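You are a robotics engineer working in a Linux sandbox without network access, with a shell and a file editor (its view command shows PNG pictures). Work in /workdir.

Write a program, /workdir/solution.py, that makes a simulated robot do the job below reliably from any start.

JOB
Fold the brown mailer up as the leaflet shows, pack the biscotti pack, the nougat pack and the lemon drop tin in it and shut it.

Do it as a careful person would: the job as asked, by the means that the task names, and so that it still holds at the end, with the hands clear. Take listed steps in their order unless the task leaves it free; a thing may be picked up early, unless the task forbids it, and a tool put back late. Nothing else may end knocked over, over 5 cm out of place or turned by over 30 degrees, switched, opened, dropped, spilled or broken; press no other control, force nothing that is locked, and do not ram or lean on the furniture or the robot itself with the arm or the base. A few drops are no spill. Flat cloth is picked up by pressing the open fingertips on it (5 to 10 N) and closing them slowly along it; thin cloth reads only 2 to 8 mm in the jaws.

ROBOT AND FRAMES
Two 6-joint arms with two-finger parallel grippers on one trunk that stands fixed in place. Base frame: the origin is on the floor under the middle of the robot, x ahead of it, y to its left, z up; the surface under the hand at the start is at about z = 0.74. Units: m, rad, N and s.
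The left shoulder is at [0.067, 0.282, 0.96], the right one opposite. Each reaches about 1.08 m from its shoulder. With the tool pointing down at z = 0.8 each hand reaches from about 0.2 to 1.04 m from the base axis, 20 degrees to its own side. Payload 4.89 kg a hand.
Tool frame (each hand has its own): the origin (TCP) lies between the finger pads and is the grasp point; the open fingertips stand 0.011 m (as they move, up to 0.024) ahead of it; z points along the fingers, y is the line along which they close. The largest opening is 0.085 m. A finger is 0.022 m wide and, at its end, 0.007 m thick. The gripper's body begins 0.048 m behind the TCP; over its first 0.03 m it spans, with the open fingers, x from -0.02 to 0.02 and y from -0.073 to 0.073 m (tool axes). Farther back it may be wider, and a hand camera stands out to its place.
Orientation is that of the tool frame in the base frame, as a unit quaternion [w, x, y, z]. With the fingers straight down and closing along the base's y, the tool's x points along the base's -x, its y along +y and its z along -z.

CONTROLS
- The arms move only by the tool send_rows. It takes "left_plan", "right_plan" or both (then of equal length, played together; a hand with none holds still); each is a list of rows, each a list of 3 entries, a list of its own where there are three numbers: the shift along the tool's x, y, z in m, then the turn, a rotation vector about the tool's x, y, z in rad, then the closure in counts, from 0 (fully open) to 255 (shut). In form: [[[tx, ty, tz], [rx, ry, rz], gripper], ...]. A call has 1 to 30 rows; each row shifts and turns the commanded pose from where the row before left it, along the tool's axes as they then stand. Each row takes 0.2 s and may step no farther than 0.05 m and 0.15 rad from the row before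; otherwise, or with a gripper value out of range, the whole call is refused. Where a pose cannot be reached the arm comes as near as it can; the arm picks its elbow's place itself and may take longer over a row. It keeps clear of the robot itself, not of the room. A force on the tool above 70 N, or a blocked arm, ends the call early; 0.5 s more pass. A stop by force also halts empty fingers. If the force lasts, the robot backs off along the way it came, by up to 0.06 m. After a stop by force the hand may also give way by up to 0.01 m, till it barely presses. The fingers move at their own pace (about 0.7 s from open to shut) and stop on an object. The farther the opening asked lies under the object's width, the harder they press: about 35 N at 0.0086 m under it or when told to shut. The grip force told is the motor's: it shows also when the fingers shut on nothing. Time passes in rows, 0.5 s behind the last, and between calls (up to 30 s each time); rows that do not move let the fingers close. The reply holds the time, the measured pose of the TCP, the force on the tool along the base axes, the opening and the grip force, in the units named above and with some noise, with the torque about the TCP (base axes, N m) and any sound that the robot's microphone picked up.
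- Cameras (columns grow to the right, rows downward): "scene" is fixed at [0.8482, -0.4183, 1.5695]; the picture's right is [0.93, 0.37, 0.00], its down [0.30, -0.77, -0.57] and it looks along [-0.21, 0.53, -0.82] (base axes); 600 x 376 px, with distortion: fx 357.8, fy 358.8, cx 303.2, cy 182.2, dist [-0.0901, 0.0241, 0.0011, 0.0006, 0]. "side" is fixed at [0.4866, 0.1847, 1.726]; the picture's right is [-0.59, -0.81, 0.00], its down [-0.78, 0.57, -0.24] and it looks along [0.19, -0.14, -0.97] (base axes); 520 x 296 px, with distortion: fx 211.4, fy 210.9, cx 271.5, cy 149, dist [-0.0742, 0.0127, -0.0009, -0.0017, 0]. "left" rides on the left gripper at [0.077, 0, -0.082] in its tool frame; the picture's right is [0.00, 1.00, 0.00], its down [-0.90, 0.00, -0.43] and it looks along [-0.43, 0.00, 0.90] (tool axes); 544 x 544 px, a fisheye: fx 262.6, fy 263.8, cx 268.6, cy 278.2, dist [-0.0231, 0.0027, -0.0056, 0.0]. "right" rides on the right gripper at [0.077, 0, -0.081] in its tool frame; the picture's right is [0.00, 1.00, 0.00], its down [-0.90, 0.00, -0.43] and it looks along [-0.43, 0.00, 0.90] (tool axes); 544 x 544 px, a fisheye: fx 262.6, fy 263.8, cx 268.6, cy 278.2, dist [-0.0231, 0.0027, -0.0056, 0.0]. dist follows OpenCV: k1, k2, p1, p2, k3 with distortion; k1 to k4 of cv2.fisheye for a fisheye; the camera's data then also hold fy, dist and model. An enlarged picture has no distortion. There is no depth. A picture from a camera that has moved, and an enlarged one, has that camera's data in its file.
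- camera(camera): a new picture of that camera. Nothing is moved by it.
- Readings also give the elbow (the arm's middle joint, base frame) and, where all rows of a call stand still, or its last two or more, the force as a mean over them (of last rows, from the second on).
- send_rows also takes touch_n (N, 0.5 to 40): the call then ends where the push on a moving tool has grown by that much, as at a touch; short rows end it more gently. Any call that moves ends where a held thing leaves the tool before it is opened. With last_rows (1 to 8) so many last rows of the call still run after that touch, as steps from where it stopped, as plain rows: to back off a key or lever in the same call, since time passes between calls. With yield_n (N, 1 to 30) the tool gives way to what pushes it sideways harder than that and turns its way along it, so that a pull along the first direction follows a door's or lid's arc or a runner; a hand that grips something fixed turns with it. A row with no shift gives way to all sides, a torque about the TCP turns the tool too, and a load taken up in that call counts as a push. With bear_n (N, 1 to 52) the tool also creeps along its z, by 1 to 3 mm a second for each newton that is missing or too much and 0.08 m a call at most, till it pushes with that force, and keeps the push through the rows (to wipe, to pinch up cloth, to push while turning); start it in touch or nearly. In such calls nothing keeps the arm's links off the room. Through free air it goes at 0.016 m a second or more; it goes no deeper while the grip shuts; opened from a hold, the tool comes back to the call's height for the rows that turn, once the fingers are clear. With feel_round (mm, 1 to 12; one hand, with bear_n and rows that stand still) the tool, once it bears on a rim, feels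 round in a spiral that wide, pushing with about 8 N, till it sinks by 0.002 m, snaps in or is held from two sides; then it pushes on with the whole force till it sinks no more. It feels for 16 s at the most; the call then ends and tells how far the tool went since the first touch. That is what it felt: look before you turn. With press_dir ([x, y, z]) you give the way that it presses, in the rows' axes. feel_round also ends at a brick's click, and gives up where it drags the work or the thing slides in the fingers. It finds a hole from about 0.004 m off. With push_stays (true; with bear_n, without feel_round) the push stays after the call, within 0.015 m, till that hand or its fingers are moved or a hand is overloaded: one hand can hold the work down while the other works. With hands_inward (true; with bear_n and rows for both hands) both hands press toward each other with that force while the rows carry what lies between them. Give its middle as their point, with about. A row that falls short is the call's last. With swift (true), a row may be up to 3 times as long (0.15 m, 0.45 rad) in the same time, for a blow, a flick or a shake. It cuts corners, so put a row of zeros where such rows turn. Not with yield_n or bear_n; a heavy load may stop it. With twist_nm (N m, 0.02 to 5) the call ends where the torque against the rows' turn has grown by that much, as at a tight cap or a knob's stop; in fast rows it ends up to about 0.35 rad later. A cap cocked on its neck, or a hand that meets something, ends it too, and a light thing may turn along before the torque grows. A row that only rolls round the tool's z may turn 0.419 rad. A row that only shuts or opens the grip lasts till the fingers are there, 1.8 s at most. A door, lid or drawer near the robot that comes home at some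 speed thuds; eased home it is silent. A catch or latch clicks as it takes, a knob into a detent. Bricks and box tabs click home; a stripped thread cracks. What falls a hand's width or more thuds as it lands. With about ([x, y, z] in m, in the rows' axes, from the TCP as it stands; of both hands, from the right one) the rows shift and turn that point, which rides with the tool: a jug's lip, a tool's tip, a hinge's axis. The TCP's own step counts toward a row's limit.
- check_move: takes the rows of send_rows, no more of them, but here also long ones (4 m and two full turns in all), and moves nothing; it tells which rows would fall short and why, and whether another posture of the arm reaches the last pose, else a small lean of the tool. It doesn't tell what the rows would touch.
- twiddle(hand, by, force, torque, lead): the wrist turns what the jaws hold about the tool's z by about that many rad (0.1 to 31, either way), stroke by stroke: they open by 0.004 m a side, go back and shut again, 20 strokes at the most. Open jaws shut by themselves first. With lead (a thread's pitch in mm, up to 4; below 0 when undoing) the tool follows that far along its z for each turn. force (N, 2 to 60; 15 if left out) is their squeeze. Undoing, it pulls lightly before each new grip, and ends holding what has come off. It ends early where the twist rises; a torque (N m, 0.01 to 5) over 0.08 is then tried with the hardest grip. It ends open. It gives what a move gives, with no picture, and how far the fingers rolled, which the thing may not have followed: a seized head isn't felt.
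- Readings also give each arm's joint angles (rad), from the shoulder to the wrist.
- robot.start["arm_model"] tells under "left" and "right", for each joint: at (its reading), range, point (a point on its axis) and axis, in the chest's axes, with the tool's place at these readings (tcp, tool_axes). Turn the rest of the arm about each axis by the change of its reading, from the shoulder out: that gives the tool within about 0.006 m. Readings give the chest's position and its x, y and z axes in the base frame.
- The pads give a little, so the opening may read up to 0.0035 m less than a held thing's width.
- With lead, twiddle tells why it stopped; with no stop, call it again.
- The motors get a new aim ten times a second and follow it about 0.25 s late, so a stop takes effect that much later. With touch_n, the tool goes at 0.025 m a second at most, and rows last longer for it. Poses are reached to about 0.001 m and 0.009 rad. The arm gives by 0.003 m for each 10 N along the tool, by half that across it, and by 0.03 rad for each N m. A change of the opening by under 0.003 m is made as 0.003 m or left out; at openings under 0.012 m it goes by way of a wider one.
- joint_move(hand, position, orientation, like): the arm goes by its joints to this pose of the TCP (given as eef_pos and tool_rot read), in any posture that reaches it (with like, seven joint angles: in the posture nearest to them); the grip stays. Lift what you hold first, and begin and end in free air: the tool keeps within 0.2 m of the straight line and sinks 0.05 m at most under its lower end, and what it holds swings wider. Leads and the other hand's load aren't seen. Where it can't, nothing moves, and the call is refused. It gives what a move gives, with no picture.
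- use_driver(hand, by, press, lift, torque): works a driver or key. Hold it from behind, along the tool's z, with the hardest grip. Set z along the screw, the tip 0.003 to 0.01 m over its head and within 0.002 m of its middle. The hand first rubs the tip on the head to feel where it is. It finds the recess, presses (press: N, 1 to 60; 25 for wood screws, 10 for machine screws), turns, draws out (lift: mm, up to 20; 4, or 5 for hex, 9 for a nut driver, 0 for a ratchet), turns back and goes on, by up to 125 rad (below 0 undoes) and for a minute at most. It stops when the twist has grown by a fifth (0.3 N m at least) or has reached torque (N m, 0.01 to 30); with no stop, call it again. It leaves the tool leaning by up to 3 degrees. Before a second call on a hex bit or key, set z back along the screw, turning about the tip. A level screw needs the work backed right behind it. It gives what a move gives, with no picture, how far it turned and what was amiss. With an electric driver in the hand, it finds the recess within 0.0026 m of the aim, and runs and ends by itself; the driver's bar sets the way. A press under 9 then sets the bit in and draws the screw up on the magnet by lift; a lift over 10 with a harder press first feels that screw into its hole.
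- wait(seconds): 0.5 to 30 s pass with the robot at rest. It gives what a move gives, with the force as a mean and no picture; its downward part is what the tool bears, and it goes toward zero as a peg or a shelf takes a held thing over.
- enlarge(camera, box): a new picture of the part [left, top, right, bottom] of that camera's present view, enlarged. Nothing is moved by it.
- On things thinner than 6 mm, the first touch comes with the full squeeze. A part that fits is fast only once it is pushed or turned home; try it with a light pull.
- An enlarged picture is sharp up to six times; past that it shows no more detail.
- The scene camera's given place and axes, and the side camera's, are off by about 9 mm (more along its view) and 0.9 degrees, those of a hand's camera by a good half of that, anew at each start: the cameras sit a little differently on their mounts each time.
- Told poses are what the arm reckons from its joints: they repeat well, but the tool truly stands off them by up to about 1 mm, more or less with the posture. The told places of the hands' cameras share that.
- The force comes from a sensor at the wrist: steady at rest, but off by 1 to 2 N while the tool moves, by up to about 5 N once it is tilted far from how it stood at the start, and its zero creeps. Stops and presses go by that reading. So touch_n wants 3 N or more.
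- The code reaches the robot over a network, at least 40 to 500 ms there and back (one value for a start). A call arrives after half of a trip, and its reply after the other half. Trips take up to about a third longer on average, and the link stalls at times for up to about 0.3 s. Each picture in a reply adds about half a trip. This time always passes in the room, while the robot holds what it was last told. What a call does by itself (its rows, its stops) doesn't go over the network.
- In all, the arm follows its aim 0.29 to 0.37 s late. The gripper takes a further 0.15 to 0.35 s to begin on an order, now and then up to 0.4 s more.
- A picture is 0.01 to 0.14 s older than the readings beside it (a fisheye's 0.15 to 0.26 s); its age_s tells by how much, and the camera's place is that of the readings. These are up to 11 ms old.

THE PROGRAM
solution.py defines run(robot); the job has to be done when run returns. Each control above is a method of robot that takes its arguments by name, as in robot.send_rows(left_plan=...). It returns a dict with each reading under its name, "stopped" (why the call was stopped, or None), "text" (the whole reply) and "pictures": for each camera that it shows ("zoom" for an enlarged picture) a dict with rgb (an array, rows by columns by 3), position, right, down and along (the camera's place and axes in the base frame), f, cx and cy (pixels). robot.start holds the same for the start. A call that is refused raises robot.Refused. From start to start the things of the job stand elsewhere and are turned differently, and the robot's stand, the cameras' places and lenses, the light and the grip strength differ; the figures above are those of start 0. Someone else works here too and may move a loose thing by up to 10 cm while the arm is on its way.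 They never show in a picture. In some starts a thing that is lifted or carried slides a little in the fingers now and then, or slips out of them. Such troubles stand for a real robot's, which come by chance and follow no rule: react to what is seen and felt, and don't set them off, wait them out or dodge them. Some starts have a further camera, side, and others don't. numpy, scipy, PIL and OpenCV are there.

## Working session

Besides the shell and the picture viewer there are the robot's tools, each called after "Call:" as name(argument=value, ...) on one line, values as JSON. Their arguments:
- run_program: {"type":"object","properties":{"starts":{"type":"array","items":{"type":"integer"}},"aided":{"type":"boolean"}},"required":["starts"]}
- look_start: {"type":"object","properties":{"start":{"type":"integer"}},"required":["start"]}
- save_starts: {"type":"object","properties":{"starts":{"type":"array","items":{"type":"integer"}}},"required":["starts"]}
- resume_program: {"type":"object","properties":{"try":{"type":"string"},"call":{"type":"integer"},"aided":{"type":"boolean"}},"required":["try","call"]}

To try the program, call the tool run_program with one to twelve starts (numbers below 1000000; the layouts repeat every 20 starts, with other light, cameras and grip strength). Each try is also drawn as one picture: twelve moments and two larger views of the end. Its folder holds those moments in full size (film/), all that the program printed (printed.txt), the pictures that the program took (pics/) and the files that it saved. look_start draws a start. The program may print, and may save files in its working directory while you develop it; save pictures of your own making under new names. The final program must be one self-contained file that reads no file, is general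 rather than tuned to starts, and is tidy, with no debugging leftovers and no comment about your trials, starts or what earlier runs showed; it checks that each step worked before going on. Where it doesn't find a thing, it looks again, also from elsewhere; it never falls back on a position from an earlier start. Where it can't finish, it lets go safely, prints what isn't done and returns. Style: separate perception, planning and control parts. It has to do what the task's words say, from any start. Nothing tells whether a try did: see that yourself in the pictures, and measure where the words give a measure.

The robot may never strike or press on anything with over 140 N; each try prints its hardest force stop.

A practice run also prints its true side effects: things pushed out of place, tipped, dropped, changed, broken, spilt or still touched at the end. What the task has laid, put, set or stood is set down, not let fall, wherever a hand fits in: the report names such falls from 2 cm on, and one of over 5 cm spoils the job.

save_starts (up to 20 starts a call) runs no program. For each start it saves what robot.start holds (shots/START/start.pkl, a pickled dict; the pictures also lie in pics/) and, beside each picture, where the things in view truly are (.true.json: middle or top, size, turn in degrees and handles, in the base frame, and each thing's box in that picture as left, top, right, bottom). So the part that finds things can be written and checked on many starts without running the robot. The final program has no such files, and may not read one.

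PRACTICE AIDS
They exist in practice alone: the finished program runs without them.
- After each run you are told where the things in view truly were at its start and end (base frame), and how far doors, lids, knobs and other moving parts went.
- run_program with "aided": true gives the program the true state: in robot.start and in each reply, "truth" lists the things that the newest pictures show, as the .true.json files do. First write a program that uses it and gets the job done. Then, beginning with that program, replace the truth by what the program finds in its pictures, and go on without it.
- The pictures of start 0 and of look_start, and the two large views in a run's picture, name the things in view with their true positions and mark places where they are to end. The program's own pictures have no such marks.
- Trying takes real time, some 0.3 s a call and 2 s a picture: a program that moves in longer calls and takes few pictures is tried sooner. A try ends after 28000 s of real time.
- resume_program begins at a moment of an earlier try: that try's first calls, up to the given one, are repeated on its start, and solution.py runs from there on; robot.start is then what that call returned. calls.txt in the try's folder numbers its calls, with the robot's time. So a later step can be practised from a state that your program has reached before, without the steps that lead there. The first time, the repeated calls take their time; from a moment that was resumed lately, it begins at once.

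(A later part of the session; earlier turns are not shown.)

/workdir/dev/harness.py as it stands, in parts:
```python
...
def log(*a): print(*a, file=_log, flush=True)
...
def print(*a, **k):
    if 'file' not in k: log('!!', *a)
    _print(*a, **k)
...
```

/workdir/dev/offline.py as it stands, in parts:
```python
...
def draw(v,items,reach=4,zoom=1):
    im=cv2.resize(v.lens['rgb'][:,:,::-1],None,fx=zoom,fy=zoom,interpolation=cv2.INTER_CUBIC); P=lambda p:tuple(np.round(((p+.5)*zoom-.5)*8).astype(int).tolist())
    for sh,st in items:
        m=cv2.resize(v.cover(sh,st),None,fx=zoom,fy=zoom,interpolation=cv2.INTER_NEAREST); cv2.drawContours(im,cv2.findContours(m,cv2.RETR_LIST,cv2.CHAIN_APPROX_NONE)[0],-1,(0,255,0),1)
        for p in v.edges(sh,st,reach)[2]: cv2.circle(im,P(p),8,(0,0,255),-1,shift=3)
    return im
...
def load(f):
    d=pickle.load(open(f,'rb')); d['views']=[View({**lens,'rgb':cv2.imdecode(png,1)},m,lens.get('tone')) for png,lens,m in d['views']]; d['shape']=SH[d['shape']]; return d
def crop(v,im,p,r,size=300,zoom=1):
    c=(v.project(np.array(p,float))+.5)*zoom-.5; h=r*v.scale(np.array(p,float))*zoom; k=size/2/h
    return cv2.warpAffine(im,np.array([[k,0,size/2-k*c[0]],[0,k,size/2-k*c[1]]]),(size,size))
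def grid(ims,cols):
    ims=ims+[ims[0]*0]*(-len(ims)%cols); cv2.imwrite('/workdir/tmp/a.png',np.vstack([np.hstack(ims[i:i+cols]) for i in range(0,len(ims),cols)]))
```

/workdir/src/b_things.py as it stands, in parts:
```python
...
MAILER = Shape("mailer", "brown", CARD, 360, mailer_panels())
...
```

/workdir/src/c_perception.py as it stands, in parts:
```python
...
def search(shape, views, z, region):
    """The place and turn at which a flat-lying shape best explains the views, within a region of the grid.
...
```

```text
truly, parts that move: brown mailer right front ear turns from 90 (shut) to 0 (open) degrees: -0 at the start, -7.1 to 149 on the way, 89.5 at the end; brown mailer right inner wall turns from 90 (shut) to 0 (open) degrees: 0 at the start, 0 to 109.9 on the way, 94.6 at the end; brown mailer right wall top turns from 90 (shut) to 0 (open) degrees: 0 at the start, 0 to 91.5 on the way, 84.6 at the end; brown mailer right outer wall turns from 90 (shut) to 0 (open) degrees: -0 at the start, -0 to 90.4 on the way, 89.5 at the end; brown mailer right back ear turns from 90 (shut) to 0 (open) degrees: 0 at the start, -0.8 to 144.1 on the way, 89.5 at the end; brown mailer front wall turns from 90 (shut) to 0 (open) degrees: 0 at the start, 0 to 139.8 on the way, 89.3 at the end; brown mailer back wall turns from 90 (shut) to 0 (open) degrees: -0 at the start, -0 to 91.1 on the way, 91.1 at the end; brown mailer right lid wing turns from 90 (shut) to 0 (open) degrees: 0 at the start, 0 to 150.1 on the way, 89 at the end

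start 231: the program ran to its end; ended at 896 s after 543 calls; force stops 0; side effects: none; picture: runs/065_start231/film.png
truly, at the start (base frame, m): brown mailer middle [0.688, -0.001, 0.741], turned -109.0 degrees; biscotti pack middle [0.594, 0.445, 0.751], turned 137.0 degrees; brown mailer inside top [0.692, -0.002, 0.743], turned -109.0 degrees; nougat pack middle [0.833, 0.305, 0.749], turned 92.0 degrees; lemon drop tin middle [0.745, -0.272, 0.75], turned -124.0 degrees; brown mailer right front ear middle [0.572, -0.087, 0.741], turned to -0.0 degrees (shut 90.0, open 0.0); brown mailer right inner wall middle [0.626, -0.182, 0.741], turned to 0.0 degrees (shut 90.0, open 0.0); brown mailer left front ear middle [0.648, 0.138, 0.741], turned to -0.0 degrees (shut 90.0, open 0.0); brown mailer right wall top middle [0.636, -0.152, 0.741], turned to 0.0 degrees (shut 90.0, open 0.0); brown mailer right outer wall middle [0.647, -0.122, 0.741], turned to -0.0 degrees (shut 90.0, open 0.0); brown mailer left inner wall middle [0.749, 0.181, 0.741], turned to 0.0 degrees (shut 90.0, open 0.0); brown mailer left wall top middle [0.739, 0.151, 0.741], turned to 0.0 degrees (shut 90.0, open 0.0); brown mailer left outer wall middle [0.729, 0.12, 0.741], turned to -0.0 degrees (shut 90.0, open 0.0); brown mailer right back ear middle [0.727, -0.139, 0.741], turned to 0.0 degrees (shut 90.0, open 0.0); brown mailer front wall middle [0.609, 0.026, 0.741], turned to 0.0 degrees (shut 90.0, open 0.0); brown mailer back wall middle [0.767, -0.027, 0.741], turned to -0.0 degrees (shut 90.0, open 0.0)
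truly, at the end (base frame, m): brown mailer middle [0.573, 0.0, 0.741], turned -90.0 degrees; biscotti pack middle [0.574, 0.025, 0.754], turned 90.0 degrees; brown mailer inside top [0.577, 0.0, 0.743], turned -90.0 degrees; nougat pack middle [0.573, 0.025, 0.774], turned 90.0 degrees; lemon drop tin middle [0.573, -0.058, 0.753], turned -124.0 degrees; brown mailer right wall top middle [0.574, -0.095, 0.799], turned to 92.8 degrees (shut 90.0, open 0.0); brown mailer left wall top middle [0.573, 0.095, 0.799], turned to 93.0 degrees (shut 90.0, open 0.0); brown mailer right front ear middle [0.543, -0.095, 0.769], turned to 89.5 degrees (shut 90.0, open 0.0); brown mailer right outer wall middle [0.574, -0.099, 0.771], turned to 89.5 degrees (shut 90.0, open 0.0); brown mailer left outer wall middle [0.573, 0.098, 0.771], turned to 89.5 degrees (shut 90.0, open 0.0); brown mailer left front ear middle [0.542, 0.095, 0.769], turned to 89.5 degrees (shut 90.0, open 0.0); brown mailer right lid wing middle [0.574, -0.087, 0.776], turned to 89.1 degrees (shut 90.0, open 0.0); brown mailer left lid wing middle [0.574, 0.087, 0.776], turned to 90.7 degrees (shut 90.0, open 0.0); brown mailer right inner wall middle [0.574, -0.091, 0.771], turned to 86.5 degrees (shut 90.0, open 0.0); brown mailer left inner wall middle [0.573, 0.091, 0.771], turned to 86.3 degrees (shut 90.0, open 0.0); brown mailer left back ear middle [0.603, 0.095, 0.769], turned to 89.5 degrees (shut 90.0, open 0.0)
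truly, parts that move: brown mailer right front ear turns from 90 (shut) to 0 (open) degrees: -0 at the start, -7.7 to 147.3 on the way, 89.5 at the end; brown mailer right inner wall turns from 90 (shut) to 0 (open) degrees: 0 at the start, 0 to 109.8 on the way, 86.5 at the end; brown mailer left front ear turns from 90 (shut) to 0 (open) degrees: -0 at the start, -7.7 to 148.7 on the way, 89.5 at the end; brown mailer right wall top turns from 90 (shut) to 0 (open) degrees: 0 at the start, 0 to 95.1 on the way, 92.8 at the end; brown mailer right outer wall turns from 90 (shut) to 0 (open) degrees: -0 at the start, -0 to 90.4 on the way, 89.5 at the end; brown mailer left inner wall turns from 90 (shut) to 0 (open) degrees: 0 at the start, -1.7 to 108.3 on the way, 86.3 at the end; brown mailer left wall top turns from 90 (shut) to 0 (open) degrees: 0 at the start, -2.3 to 98.2 on the way, 93 at the end; brown mailer left outer wall turns from 90 (shut) to 0 (open) degrees: -0 at the start, -8 to 90.4 on the way, 89.5 at the end
While trying to bring the blank to the workplace: the lemon drop tin slipped from the right hand.

start 233: the program ran to its end; ended at 1063 s after 656 calls; force stops 0; side effects: none; picture: runs/065_start233/film.png
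truly, at the start (base frame, m): brown mailer middle [0.665, 0.106, 0.741], turned -78.0 degrees; biscotti pack middle [0.563, 0.378, 0.751], turned 152.0 degrees; brown mailer inside top [0.669, 0.106, 0.743], turned -78.0 degrees; nougat pack middle [0.751, 0.323, 0.749], turned -141.0 degrees; lemon drop tin middle [0.615, -0.166, 0.75], turned 94.0 degrees; brown mailer right wall top middle [0.698, -0.051, 0.741], turned to 0.0 degrees (shut 90.0, open 0.0); brown mailer right inner wall middle [0.704, -0.082, 0.741], turned to 0.0 degrees (shut 90.0, open 0.0); brown mailer right outer wall middle [0.691, -0.019, 0.741], turned to -0.0 degrees (shut 90.0, open 0.0); brown mailer right front ear middle [0.609, -0.027, 0.741], turned to -0.0 degrees (shut 90.0, open 0.0); brown mailer right back ear middle [0.769, 0.006, 0.741], turned to 0.0 degrees (shut 90.0, open 0.0); brown mailer front wall middle [0.584, 0.089, 0.741], turned to 0.0 degrees (shut 90.0, open 0.0); brown mailer left inner wall middle [0.626, 0.293, 0.741], turned to 0.0 degrees (shut 90.0, open 0.0); brown mailer back wall middle [0.746, 0.123, 0.741], turned to -0.0 degrees (shut 90.0, open 0.0); brown mailer right lid wing middle [0.849, 0.033, 0.741], turned to 0.0 degrees (shut 90.0, open 0.0); brown mailer left wall top middle [0.632, 0.262, 0.741], turned to 0.0 degrees (shut 90.0, open 0.0); brown mailer left front ear middle [0.561, 0.205, 0.741], turned to -0.0 degrees (shut 90.0, open 0.0)
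truly, at the end (base frame, m): brown mailer middle [0.565, -0.001, 0.741], turned -89.0 degrees; biscotti pack middle [0.564, 0.023, 0.754], turned 91.0 degrees; brown mailer inside top [0.569, -0.001, 0.743], turned -89.0 degrees; nougat pack middle [0.563, 0.025, 0.774], turned 91.0 degrees; lemon drop tin middle [0.566, -0.06, 0.753], turned 97.0 degrees; brown mailer right wall top middle [0.567, -0.096, 0.799], turned to 92.7 degrees (shut 90.0, open 0.0); brown mailer left wall top middle [0.564, 0.094, 0.799], turned to 93.4 degrees (shut 90.0, open 0.0); brown mailer right front ear middle [0.536, -0.097, 0.769], turned to 89.5 degrees (shut 90.0, open 0.0); brown mailer right outer wall middle [0.567, -0.1, 0.771], turned to 89.5 degrees (shut 90.0, open 0.0); brown mailer left outer wall middle [0.564, 0.097, 0.771], turned to 89.5 degrees (shut 90.0, open 0.0); brown mailer left front ear middle [0.533, 0.094, 0.769], turned to 89.5 degrees (shut 90.0, open 0.0); brown mailer left lid wing middle [0.565, 0.086, 0.776], turned to 88.9 degrees (shut 90.0, open 0.0); brown mailer right lid wing middle [0.567, -0.088, 0.776], turned to 89.6 degrees (shut 90.0, open 0.0); brown mailer right inner wall middle [0.567, -0.093, 0.771], turned to 86.6 degrees (shut 90.0, open 0.0); brown mailer left inner wall middle [0.564, 0.09, 0.771], turned to 85.9 degrees (shut 90.0, open 0.0); brown mailer left back ear middle [0.593, 0.094, 0.769], turned to 89.5 degrees (shut 90.0, open 0.0)
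truly, parts that move: brown mailer right wall top turns from 90 (shut) to 0 (open) degrees: 0 at the start, 0 to 95 on the way, 92.7 at the end; brown mailer right inner wall turns from 90 (shut) to 0 (open) degrees: 0 at the start, 0 to 110.9 on the way, 86.6 at the end; brown mailer right outer wall turns from 90 (shut) to 0 (open) degrees: -0 at the start, -0 to 90.4 on the way, 89.5 at the end; brown mailer right front ear turns from 90 (shut) to 0 (open) degrees: -0 at the start, -8 to 149.1 on the way, 89.5 at the end; brown mailer right back ear turns from 90 (shut) to 0 (open) degrees: 0 at the start, -0.9 to 143.4 on the way, 89.5 at the end; brown mailer front wall turns from 90 (shut) to 0 (open) degrees: 0 at the start, 0 to 140.3 on the way, 89.4 at the end; brown mailer left inner wall turns from 90 (shut) to 0 (open) degrees: 0 at the start, -1.4 to 99.5 on the way, 85.9 at the end; brown mailer back wall turns from 90 (shut) to 0 (open) degrees: -0 at the start, -0 to 91.2 on the way, 91 at the end
While trying to pack the biscotti pack: the biscotti pack slipped from the left hand.
While trying to shut the lid: the lid does not stay shut.
While trying to shut the lid: the lid does not stay shut.
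While trying to shut the lid: the lid does not stay shut.
While trying to shut the lid: the lid does not stay shut.

start 234: the program ran to its end; ended at 952 s after 526 calls; force stops 0; side effects: none; picture: runs/065_start234/film.png
truly, at the start (base frame, m): brown mailer middle [0.603, -0.061, 0.741], turned -94.0 degrees; biscotti pack middle [0.499, 0.212, 0.751], turned -28.0 degrees; brown mailer inside top [0.607, -0.061, 0.743], turned -94.0 degrees; nougat pack middle [0.679, 0.192, 0.749], turned -55.0 degrees; lemon drop tin middle [0.482, -0.339, 0.75], turned 53.0 degrees; brown mailer right inner wall middle [0.59, -0.252, 0.741], turned to 0.0 degrees (shut 90.0, open 0.0); brown mailer right wall top middle [0.592, -0.221, 0.741], turned to 0.0 degrees (shut 90.0, open 0.0); brown mailer right back ear middle [0.676, -0.185, 0.741], turned to 0.0 degrees (shut 90.0, open 0.0); brown mailer right outer wall middle [0.594, -0.188, 0.741], turned to -0.0 degrees (shut 90.0, open 0.0); brown mailer right lid wing middle [0.76, -0.181, 0.741], turned to 0.0 degrees (shut 90.0, open 0.0); brown mailer left inner wall middle [0.617, 0.13, 0.741], turned to 0.0 degrees (shut 90.0, open 0.0); brown mailer left front ear middle [0.53, 0.063, 0.741], turned to -0.0 degrees (shut 90.0, open 0.0); brown mailer left wall top middle [0.614, 0.098, 0.741], turned to 0.0 degrees (shut 90.0, open 0.0); brown mailer left outer wall middle [0.612, 0.066, 0.741], turned to -0.0 degrees (shut 90.0, open 0.0); brown mailer right front ear middle [0.513, -0.174, 0.741], turned to -0.0 degrees (shut 90.0, open 0.0); brown mailer left back ear middle [0.693, 0.052, 0.741], turned to 0.0 degrees (shut 90.0, open 0.0)
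truly, at the end (base frame, m): brown mailer middle [0.561, -0.001, 0.741], turned -88.0 degrees; biscotti pack middle [0.559, 0.022, 0.754], turned -88.0 degrees; brown mailer inside top [0.565, -0.001, 0.743], turned -88.0 degrees; nougat pack middle [0.558, 0.025, 0.774], turned -88.0 degrees; lemon drop tin middle [0.562, -0.059, 0.753], turned 102.0 degrees; brown mailer left wall top middle [0.558, 0.094, 0.799], turned to 92.8 degrees (shut 90.0, open 0.0); brown mailer right wall top middle [0.564, -0.097, 0.799], turned to 92.9 degrees (shut 90.0, open 0.0); brown mailer right front ear middle [0.534, -0.097, 0.769], turned to 89.5 degrees (shut 90.0, open 0.0); brown mailer left outer wall middle [0.558, 0.097, 0.771], turned to 89.5 degrees (shut 90.0, open 0.0); brown mailer right outer wall middle [0.564, -0.1, 0.771], turned to 89.5 degrees (shut 90.0, open 0.0); brown mailer left front ear middle [0.527, 0.093, 0.769], turned to 89.5 degrees (shut 90.0, open 0.0); brown mailer left lid wing middle [0.559, 0.086, 0.776], turned to 89.6 degrees (shut 90.0, open 0.0); brown mailer right lid wing middle [0.565, -0.089, 0.776], turned to 88.9 degrees (shut 90.0, open 0.0); brown mailer left inner wall middle [0.558, 0.09, 0.771], turned to 86.4 degrees (shut 90.0, open 0.0); brown mailer right inner wall middle [0.564, -0.093, 0.771], turned to 86.4 degrees (shut 90.0, open 0.0); brown mailer left back ear middle [0.588, 0.095, 0.769], turned to 89.5 degrees (shut 90.0, open 0.0)
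truly, parts that move: brown mailer right inner wall turns from 90 (shut) to 0 (open) degrees: 0 at the start, 0 to 110 on the way, 86.4 at the end; brown mailer right wall top turns from 90 (shut) to 0 (open) degrees: 0 at the start, 0 to 95 on the way, 92.9 at the end; brown mailer right back ear turns from 90 (shut) to 0 (open) degrees: 0 at the start, -0.7 to 143.1 on the way, 89.5 at the end; brown mailer right outer wall turns from 90 (shut) to 0 (open) degrees: -0 at the start, -0 to 90.4 on the way, 89.5 at the end; brown mailer right lid wing turns from 90 (shut) to 0 (open) degrees: 0 at the start, 0 to 150.1 on the way, 88.9 at the end; brown mailer left inner wall turns from 90 (shut) to 0 (open) degrees: 0 at the start, -1.3 to 107.9 on the way, 86.4 at the end; brown mailer left front ear turns from 90 (shut) to 0 (open) degrees: -0 at the start, -7.2 to 149.1 on the way, 89.5 at the end; brown mailer left wall top turns from 90 (shut) to 0 (open) degrees: 0 at the start, -1.8 to 98.2 on the way, 92.8 at the end

start 238: the program ran to its end; ended at 815 s after 523 calls; force stops 0; side effects: none; picture: runs/065_start238/film.png
truly, at the start (base frame, m): brown mailer middle [0.635, -0.072, 0.741], turned -94.0 degrees; biscotti pack middle [0.548, 0.277, 0.751], turned -170.0 degrees; brown mailer inside top [0.639, -0.072, 0.743], turned -94.0 degrees; nougat pack middle [0.763, 0.211, 0.749], turned 21.0 degrees; lemon drop tin middle [0.506, -0.341, 0.75], turned -153.0 degrees; brown mailer right front ear middle [0.545, -0.185, 0.741], turned to -0.0 degrees (shut 90.0, open 0.0); brown mailer right outer wall middle [0.626, -0.199, 0.741], turned to -0.0 degrees (shut 90.0, open 0.0); brown mailer right wall top middle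 [0.624, -0.231, 0.741], turned to 0.0 degrees (shut 90.0, open 0.0); brown mailer right inner wall middle [0.622, -0.263, 0.741], turned to 0.0 degrees (shut 90.0, open 0.0); brown mailer front wall middle [0.552, -0.066, 0.741], turned to 0.0 degrees (shut 90.0, open 0.0); brown mailer left inner wall middle [0.648, 0.119, 0.741], turned to 0.0 degrees (shut 90.0, open 0.0); brown mailer left wall top middle [0.646, 0.088, 0.741], turned to 0.0 degrees (shut 90.0, open 0.0); brown mailer left front ear middle [0.561, 0.052, 0.741], turned to -0.0 degrees (shut 90.0, open 0.0); brown mailer right back ear middle [0.708, -0.196, 0.741], turned to 0.0 degrees (shut 90.0, open 0.0); brown mailer left outer wall middle [0.643, 0.055, 0.741], turned to -0.0 degrees (shut 90.0, open 0.0); brown mailer back wall middle [0.718, -0.078, 0.741], turned to -0.0 degrees (shut 90.0, open 0.0)
truly, at the end (base frame, m): brown mailer middle [0.562, 0.007, 0.741], turned -89.0 degrees; biscotti pack middle [0.56, 0.032, 0.754], turned 91.0 degrees; brown mailer inside top [0.566, 0.007, 0.743], turned -89.0 degrees; nougat pack middle [0.559, 0.031, 0.774], turned -89.0 degrees; lemon drop tin middle [0.56, -0.051, 0.753], turned -106.0 degrees; brown mailer right wall top middle [0.563, -0.088, 0.799], turned to 92.6 degrees (shut 90.0, open 0.0); brown mailer left wall top middle [0.56, 0.102, 0.799], turned to 93.5 degrees (shut 90.0, open 0.0); brown mailer right outer wall middle [0.563, -0.091, 0.771], turned to 89.5 degrees (shut 90.0, open 0.0); brown mailer left outer wall middle [0.56, 0.106, 0.771], turned to 89.5 degrees (shut 90.0, open 0.0); brown mailer left front ear middle [0.53, 0.102, 0.769], turned to 89.5 degrees (shut 90.0, open 0.0); brown mailer right lid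 wing middle [0.564, -0.08, 0.776], turned to 89.7 degrees (shut 90.0, open 0.0); brown mailer right inner wall middle [0.563, -0.084, 0.771], turned to 86.7 degrees (shut 90.0, open 0.0); brown mailer left lid wing middle [0.561, 0.094, 0.776], turned to 88.9 degrees (shut 90.0, open 0.0); brown mailer left inner wall middle [0.56, 0.098, 0.771], turned to 85.7 degrees (shut 90.0, open 0.0); brown mailer right back ear middle [0.593, -0.088, 0.769], turned to 89.5 degrees (shut 90.0, open 0.0); brown mailer left back ear middle [0.59, 0.103, 0.769], turned to 89.5 degrees (shut 90.0, open 0.0)
truly, parts that move: brown mailer right front ear turns from 90 (shut) to 0 (open) degrees: -0 at the start, -7.1 to 152.4 on the way, 89.5 at the end; brown mailer right outer wall turns from 90 (shut) to 0 (open) degrees: -0 at the start, -0 to 90.4 on the way, 89.5 at the end; brown mailer right wall top turns from 90 (shut) to 0 (open) degrees: 0 at the start, 0 to 94.4 on the way, 92.6 at the end; brown mailer right inner wall turns from 90 (shut) to 0 (open) degrees: 0 at the start, 0 to 109.8 on the way, 86.7 at the end; brown mailer front wall turns from 90 (shut) to 0 (open) degrees: 0 at the start, 0 to 139.8 on the way, 89.3 at the end; brown mailer left inner wall turns from 90 (shut) to 0 (open) degrees: 0 at the start, -0.9 to 106.9 on the way, 85.7 at the end; brown mailer left wall top turns from 90 (shut) to 0 (open) degrees: 0 at the start, -1.4 to 98.2 on the way, 93.5 at the end; brown mailer left front ear turns from 90 (shut) to 0 (open) degrees: -0 at the start, -7.1 to 146.7 on the way, 89.5 at the end
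```

```bash
cd /workdir
for s in 221 222 223 224 226 228 229 230 231 233 234 238; do echo -n "$s: "; grep "LOOK" runs/065_start$s/log.txt | tail -1 | cut -c1-80 | tr '\n' ' '; tail -1 runs/065_start$s/log.txt; done; awk '/== 15/,0' runs/065_start233/log.txt | cut -c1-150 | head -60
```

```text
221: 510   LOOK mai err[-0.7 -0.8 0.4] lid=88/91 tuck=88/88 bare0.02 3.0s == END (call 512, 810 s)
222: 513   LOOK mai err[-0.8 0.1 0.5] lid=87/91 tuck=88/88 bare0.03 3.0s == END (call 514, 1000 s)
223: 501   LOOK mai err[0.3 0.6 0.6] lid=88/91 tuck=89/88 bare0.05 4.5s == END (call 502, 991 s)
224: 521   LOOK mai err[-0.7 0.0 0.5] lid=88/91 tuck=87/88 bare0.01 3.0s == END (call 522, 810 s)
226: 517   LOOK mai err[-0.0 -0.5 -0.5] lid=88/91 tuck=87/88 bare0.01 3.1s == END (call 518, 824 s)
228: 542   LOOK mai err[-0.4 -1.0 -0.5] lid=94/91 tuck=90/88 bare0.00 3.3s == END (call 543, 920 s)
229: 514   LOOK mai err[-0.0 -1.2 -0.0] lid=88/91 tuck=87/88 bare0.01 2.7s == END (call 515, 774 s)
230: 506   LOOK mai err[0.0 -0.0 0.0] lid=88/91 tuck=88/88 bare0.02 3.0s == END (call 507, 1075 s)
231: 542   LOOK mai err[0.1 1.9 0.1] lid=88/91 tuck=89/88 bare0.03 3.2s == END (call 543, 896 s)
233: 656   LOOK mai err[-0.4 -0.1 -0.1] lid=74/91 LW=88/89 RW=89/90 tuck=99/88 bare0. == FAILED 15
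234: 525   LOOK mai err[0.1 -0.6 -0.1] lid=88/91 tuck=88/88 bare0.02 3.0s == END (call 526, 952 s)
238: 522   LOOK mai err[-0.5 -1.0 -0.4] lid=88/91 tuck=89/88 bare0.02 3.2s == END (call 523, 815 s)
== 15 shut the lid (call 552, 850 s)
553 arrive<travel L[-0 76 201]w85 RF[-1 0 17] box[0 -1]0
554 tuck_in<shut_lid L[-0 54 146]w85 RF[-1 0 17]
555 tuck_in<shut_lid L[0 -39 132]w85 RF[-1 0 17] lid=39
556 tuck_in<shut_lid L[0 -22 126]w50 RF[-1 1 17] box[0 -1]1
557 tuck_in<shut_lid L[0 -14 115]w30 LF[-0 -3 4] RF[-1 -0 17] tuck=118
558 tuck_in<shut_lid L[-0 -30 81]w31 LF[0 -3 3] RF[-1 0 17] lid=66
559 tuck_in<shut_lid L[0 -35 86]w30 RF[-1 -0 17] lid=70 tuck=103
560 tuck_in<shut_lid L[0 -43 84]w46 RF[-1 -0 17]
561 shut_lid L[0 -46 76]w46 RF[-1 -0 17] lid=77 tuck=100
562 shut_lid L[1 -47 67]w46 RF[-1 -0 18] lid=84 tuck=96
563 shut_lid L[0 -47 62]w46 RF[-1 -0 18] lid=88 tuck=92
564 shut_lid L[1 -47 59]w46 RF[-1 -0 17] lid=90 tuck=90
565 shut_lid L[0 -48 57]w46 LF[-0 1 4] RF[-0 0 17]
566 shut_lid L[0 -47 57]w46 LF[-1 2 8] RF[-1 -1 17]
567 wait<shut_lid LF[-0 2 8] RF[-0 -0 17]
568 shut_lid L[-1 -48 172]w46 RF[-0 0 17]
569 ease<shut_lid R[103 -16 86]w0
570 arrive<travel L[-170 130 110]w0 R[170 130 110]w0
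574   LOOK mai err[-0.2 0.6 -0.3] lid=84/91 tuck=90/88 bare0.01 2.9s
!! While trying to shut the lid: the lid does not stay shut.
575 let_go L[-169 130 180]w0 box[0 -1]0
576 let_go R[170 129 179]w0
577 arrive<travel L[-251 -36 201]w85 R[249 -43 200]w85
581   LOOK mai err[-0.3 -0.6 -0.3] lid=90/91 LW=88/89 RW=89/90 tuck=90/88 bare0.01 6.2s
582 arrive<hold_rim R[103 -15 67]w0 box[0 1]0
583 hold_rim<shut_lid R[103 -14 60]w0
584 bear<hold_rim R[103 -14 58]w0 RF[-0 -3 17]
585 arrive<travel L[0 -37 102]w46 RF[0 -3 17]
586 shut_lid L[-0 -46 75]w46 RF[-0 -3 18]
587 shut_lid L[0 -47 66]w46 RF[-0 -3 18]
588 shut_lid L[1 -47 60]w46 RF[-0 -3 17]
589 shut_lid L[0 -47 58]w46 RF[-0 -3 17]
590 shut_lid L[1 -46 57]w46 LF[-0 1 4] RF[-0 -2 17]
591 shut_lid L[0 -45 56]w47 LF[-1 2 8] RF[-0 -2 17]
592 wait<shut_lid LF[-1 2 8] RF[-0 -2 17]
593 shut_lid L[0 -47 172]w46 RF[0 -2 17]
594 ease<shut_lid R[104 -15 85]w0
595 arrive<travel L[-169 131 110]w0 R[170 130 109]w0
599   LOOK mai err[-0.4 0.7 -0.2] lid=68/91 tuck=100/88 bare0.01 3.5s
!! While trying to shut the lid: the lid does not stay shut.
600 let_go L[-169 128 180]w0 box[0 -1]0
601 let_go R[170 129 180]w0
602 arrive<travel L[-252 -36 201]w85 R[250 -43 200]w85
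606   LOOK mai err[-0.3 -0.6 -0.3] lid=68/91 LW=88/89 RW=89/90 tuck=102/88 bare0.01 5.7s
607 arrive<hold_rim R[103 -15 66]w0 box[0 1]0
608 hold_rim<shut_lid R[104 -15 61]w0
609 bear<hold_rim R[103 -15 58]w0 RF[1 -3 18]
610 arrive<travel L[1 -36 100]w46 RF[0 -3 18]
611 shut_lid L[-1 -46 76]w46 RF[0 -3 18]
612 shut_lid L[-1 -47 67]w46 RF[-0 -2 18]
613 shut_lid L[-1 -47 62]w46 RF[0 -2 18]
614 shut_lid L[-1 -47 59]w46 RF[0 -2 18]
615 shut_lid L[-1 -48 58]w46 RF[0 -2 17]
616 shut_lid L[-1 -46 57]w47 LF[-2 2 7] RF[1 -2 18]
617 wait<shut_lid LF[-2 1 7] RF[0 -2 17]
618 shut_lid L[-1 -47 173]w46 RF[0 -2 17]
619 ease<shut_lid R[103 -15 86]w0
620 arrive<travel L[-171 130 109]w0 R[170 130 110]w0
624   LOOK mai err[-0.6 0.7 -0.2] lid=71/92 tuck=99/88 bare0.01 3.3s
```

```bash
cd /workdir && awk '/== 6/,/== 7/' runs/065_start230/log.txt | grep "roll_side\|lock_side" | cut -c1-170; awk '/== 7/,0' runs/065_start230/log.txt | grep "Rtop" | cut -c1-170; echo; awk '/== 6/,/== 7/' runs/065_start229/log.txt | grep "lock_side" | cut -c1-170
```

```text
225 arrive<roll_side LF[2 -3 6] R[255 0 68]w81 box[0 0]0
226 roll_side<fold_side LF[2 -2 6] R[118 1 78]w82 RF[1 -1 4] Rout=90 Rtop=41 Rin=17 RfE=90 RbE=90
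227 roll_side<fold_side LF[1 -2 6] R[111 1 64]w82 Rtop=72
228 roll_side<fold_side LF[1 -2 6] R[110 1 55]w83 RF[1 2 4] Rtop=87
229 roll_side<fold_side LF[3 -2 6] R[87 1 47]w40 box[1 0]1 Rout=87 Rtop=83 Rin=41
230 roll_side<fold_side LF[3 -2 6] R[84 1 29]w37 box[0 0]0 Rtop=91 Rin=51
231 roll_side<fold_side LF[2 -2 6] R[85 1 14]w38 Rin=61
232 roll_side<fold_side LF[2 -2 6] R[87 1 13]w31 box[1 0]1 Rout=89 Rin=66
233 roll_side<fold_side LF[3 -2 6] R[89 1 13]w24 box[2 0]1 Rin=72
234 roll_side<fold_side LF[4 -2 6] R[93 1 14]w19 Rtop=79 Rin=90
235 roll_side<fold_side LF[5 -3 6] R[94 1 14]w15 Rtop=72 Rin=102
236 roll_side<fold_side LF[4 -3 6] R[95 1 13]w20 Rtop=75 Rin=97
237 roll_side<fold_side LF[3 -2 6] R[95 3 33]w20 Rin=93
238 roll_side<fold_side LF[1 -2 6] R[95 4 33]w10 RF[3 -3 -3] box[1 0]1 Rtop=70 Rin=110
241 withdraw<lock_side L[-121 57 208]w40 RF[2 -2 -3]
242 lock_side<fold_side L[-120 -12 216]w0 RF[2 -2 -2] box[1 1]0
243 arrive<lock_side L[95 23 78]w0 RF[2 -2 -2]
244 lock_side<fold_side L[95 23 70]w0 RF[2 -2 -2]
245 bear<lock_side L[94 23 66]w0 LF[-3 -3 12] RF[5 -2 -2]
246 bear<lock_side L[93 23 63]w0 LF[-5 -3 25] RF[7 -1 -2] Rtop=77 Rin=103
247 bear<lock_side L[93 23 62]w0 LF[-7 -2 34] RF[8 -1 -2] f=88 Rtop=85 Rin=95 NOTE heard: click, click
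248 grip<lock_side LF[-3 1 7] R[98 3 31]w13 RF[7 -5 -4] box[4 4]-1
250 ease<lock_side L[96 22 68]w0 RF[3 -2 -2] box[2 3]0
251 lock_side<fold_side L[-34 3 139]w0 RF[2 -2 -2] box[2 2]0

260 withdraw<lock_side L[-121 60 208]w40
261 lock_side<fold_side L[-120 -9 217]w0
262 arrive<lock_side L[95 22 79]w0 LF[2 -1 -4]
263 lock_side<fold_side L[95 22 70]w0
264 bear<lock_side L[95 22 67]w0 LF[1 -2 14] RF[3 -3 4]
265 bear<lock_side L[95 22 67]w0 LF[0 -3 24] Rtop=74 Rin=106
266 bear<lock_side L[95 22 66]w0 LF[0 -4 33] Rtop=80 Rin=101
267 bear<lock_side L[94 22 66]w0 LF[1 -4 44] box[-1 4]0 f=87 Rtop=83 Rin=98 NOTE heard: click, click
268 grip<lock_side LF[2 -3 44] R[94 2 33]w13 Rtop=95 Rin=85
270 ease<lock_side L[96 23 81]w0 LF[1 -0 -4]
271 lock_side<fold_side L[-35 2 138]w0 LF[2 -0 -3]
```

```bash
cd /workdir && python3 - <<'EOF'
import glob,re
for f in sorted(glob.glob('runs/06[35]*/log.txt')):
    out=[];cur=''
    for l in open(f):
        if 'bear<lock_side' in l:
            h=re.search(r' ([LR])\[(\S+) (\S+) (\S+)\]',l); F=re.search(' '+h[1]+r'F\[(\S+) (\S+) (\S+)\]',l)
            if not cur or 'click' in l: cur+=f" {abs(int(h[2]))}/{h[4]}:F{F[1]},{F[3]}"+'c'*l.count('click')
        elif 'grip<lock_side' in l: out.append(cur+' '+' '.join(re.findall(r'[LR]top=\d+',l))); cur=''
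    if out: print(f[14:17],' |'.join(out))
EOF
cat > tmp/v.py <<'EOF'
exec(open('/workdir/dev/offline.py').read())
ims=[]
d=load(f'/workdir/runs/065_start233/look_0599_follow_mai.pkl'); t=d['truth']; t={**t,'z':d['state']['z']}
for st in (t,{**t,'lid':68,'tuck':100}):
    for v in d['views']:
        im=draw(v,[(MAILER,st)],3,2); ims.append(crop(v,im,[t['x'],t['y'],790],150,340,2))
grid(ims,4)
EOF
python3 tmp/v.py
```

```text
200  95/67:F1,14 94/65:F-1,51cc Rtop=95 | 95/67:F-0,16 95/66:F1,34cc Ltop=95
205  96/67:F-1,14 95/65:F-3,35cc Rtop=95 | 95/68:F-0,14 95/66:F1,35cc Ltop=95
216  96/66:F-1,14 96/64:F1,45cc Rtop=94 | 96/68:F2,14 95/66:F5,44cc Ltop=95
217  95/67:F2,15 95/66:F3,26cc Rtop=95 | 95/67:F2,16 Ltop=95
219  95/68:F1,15 95/66:F-2,44cc Rtop=95 | 95/67:F0,16 95/65:F2,44cc Ltop=95
221  96/68:F-0,14 95/66:F-1,44cc Rtop=95 | 96/67:F3,15 Ltop=95
222  95/67:F0,15 95/66:F-2,36cc Rtop=95 | 95/67:F-0,14 Ltop=95
223  95/67:F0,14 95/67:F-1,24cc Rtop=95 | 95/68:F-1,14 95/67:F-0,34cc Ltop=95
224  96/67:F-4,14 95/64:F-5,43cc Rtop=95 | 95/67:F-0,14 94/66:F0,34cc Ltop=95
226  95/67:F0,13 95/66:F-2,23cc Rtop=95 | 95/67:F2,15 95/65:F3,45cc Ltop=95
228  95/66:F-1,15 95/66:F0,26cc Rtop=94 | 95/67:F5,16 Ltop=95
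229  95/67:F1,14 94/66:F1,44cc Rtop=95 | 95/67:F1,14 Ltop=95
230  94/66:F-3,12 93/62:F-7,34cc  | 96/67:F1,14 95/66:F3,25cc Ltop=95
231  96/69:F2,14 95/68:F-2,34cc Rtop=95 | 94/68:F2,15 94/66:F2,35cc Ltop=95
233  95/68:F-0,14 95/65:F-4,52cc Rtop=95 | 96/66:F0,15 Ltop=95
234  96/67:F-0,14 95/65:F-2,45cc Rtop=95 | 94/67:F2,15 94/66:F3,34cc Ltop=94
238  96/66:F-1,14 95/64:F-1,36cc Rtop=94 | 95/67:F-0,14 95/66:F1,25cc Ltop=95
```

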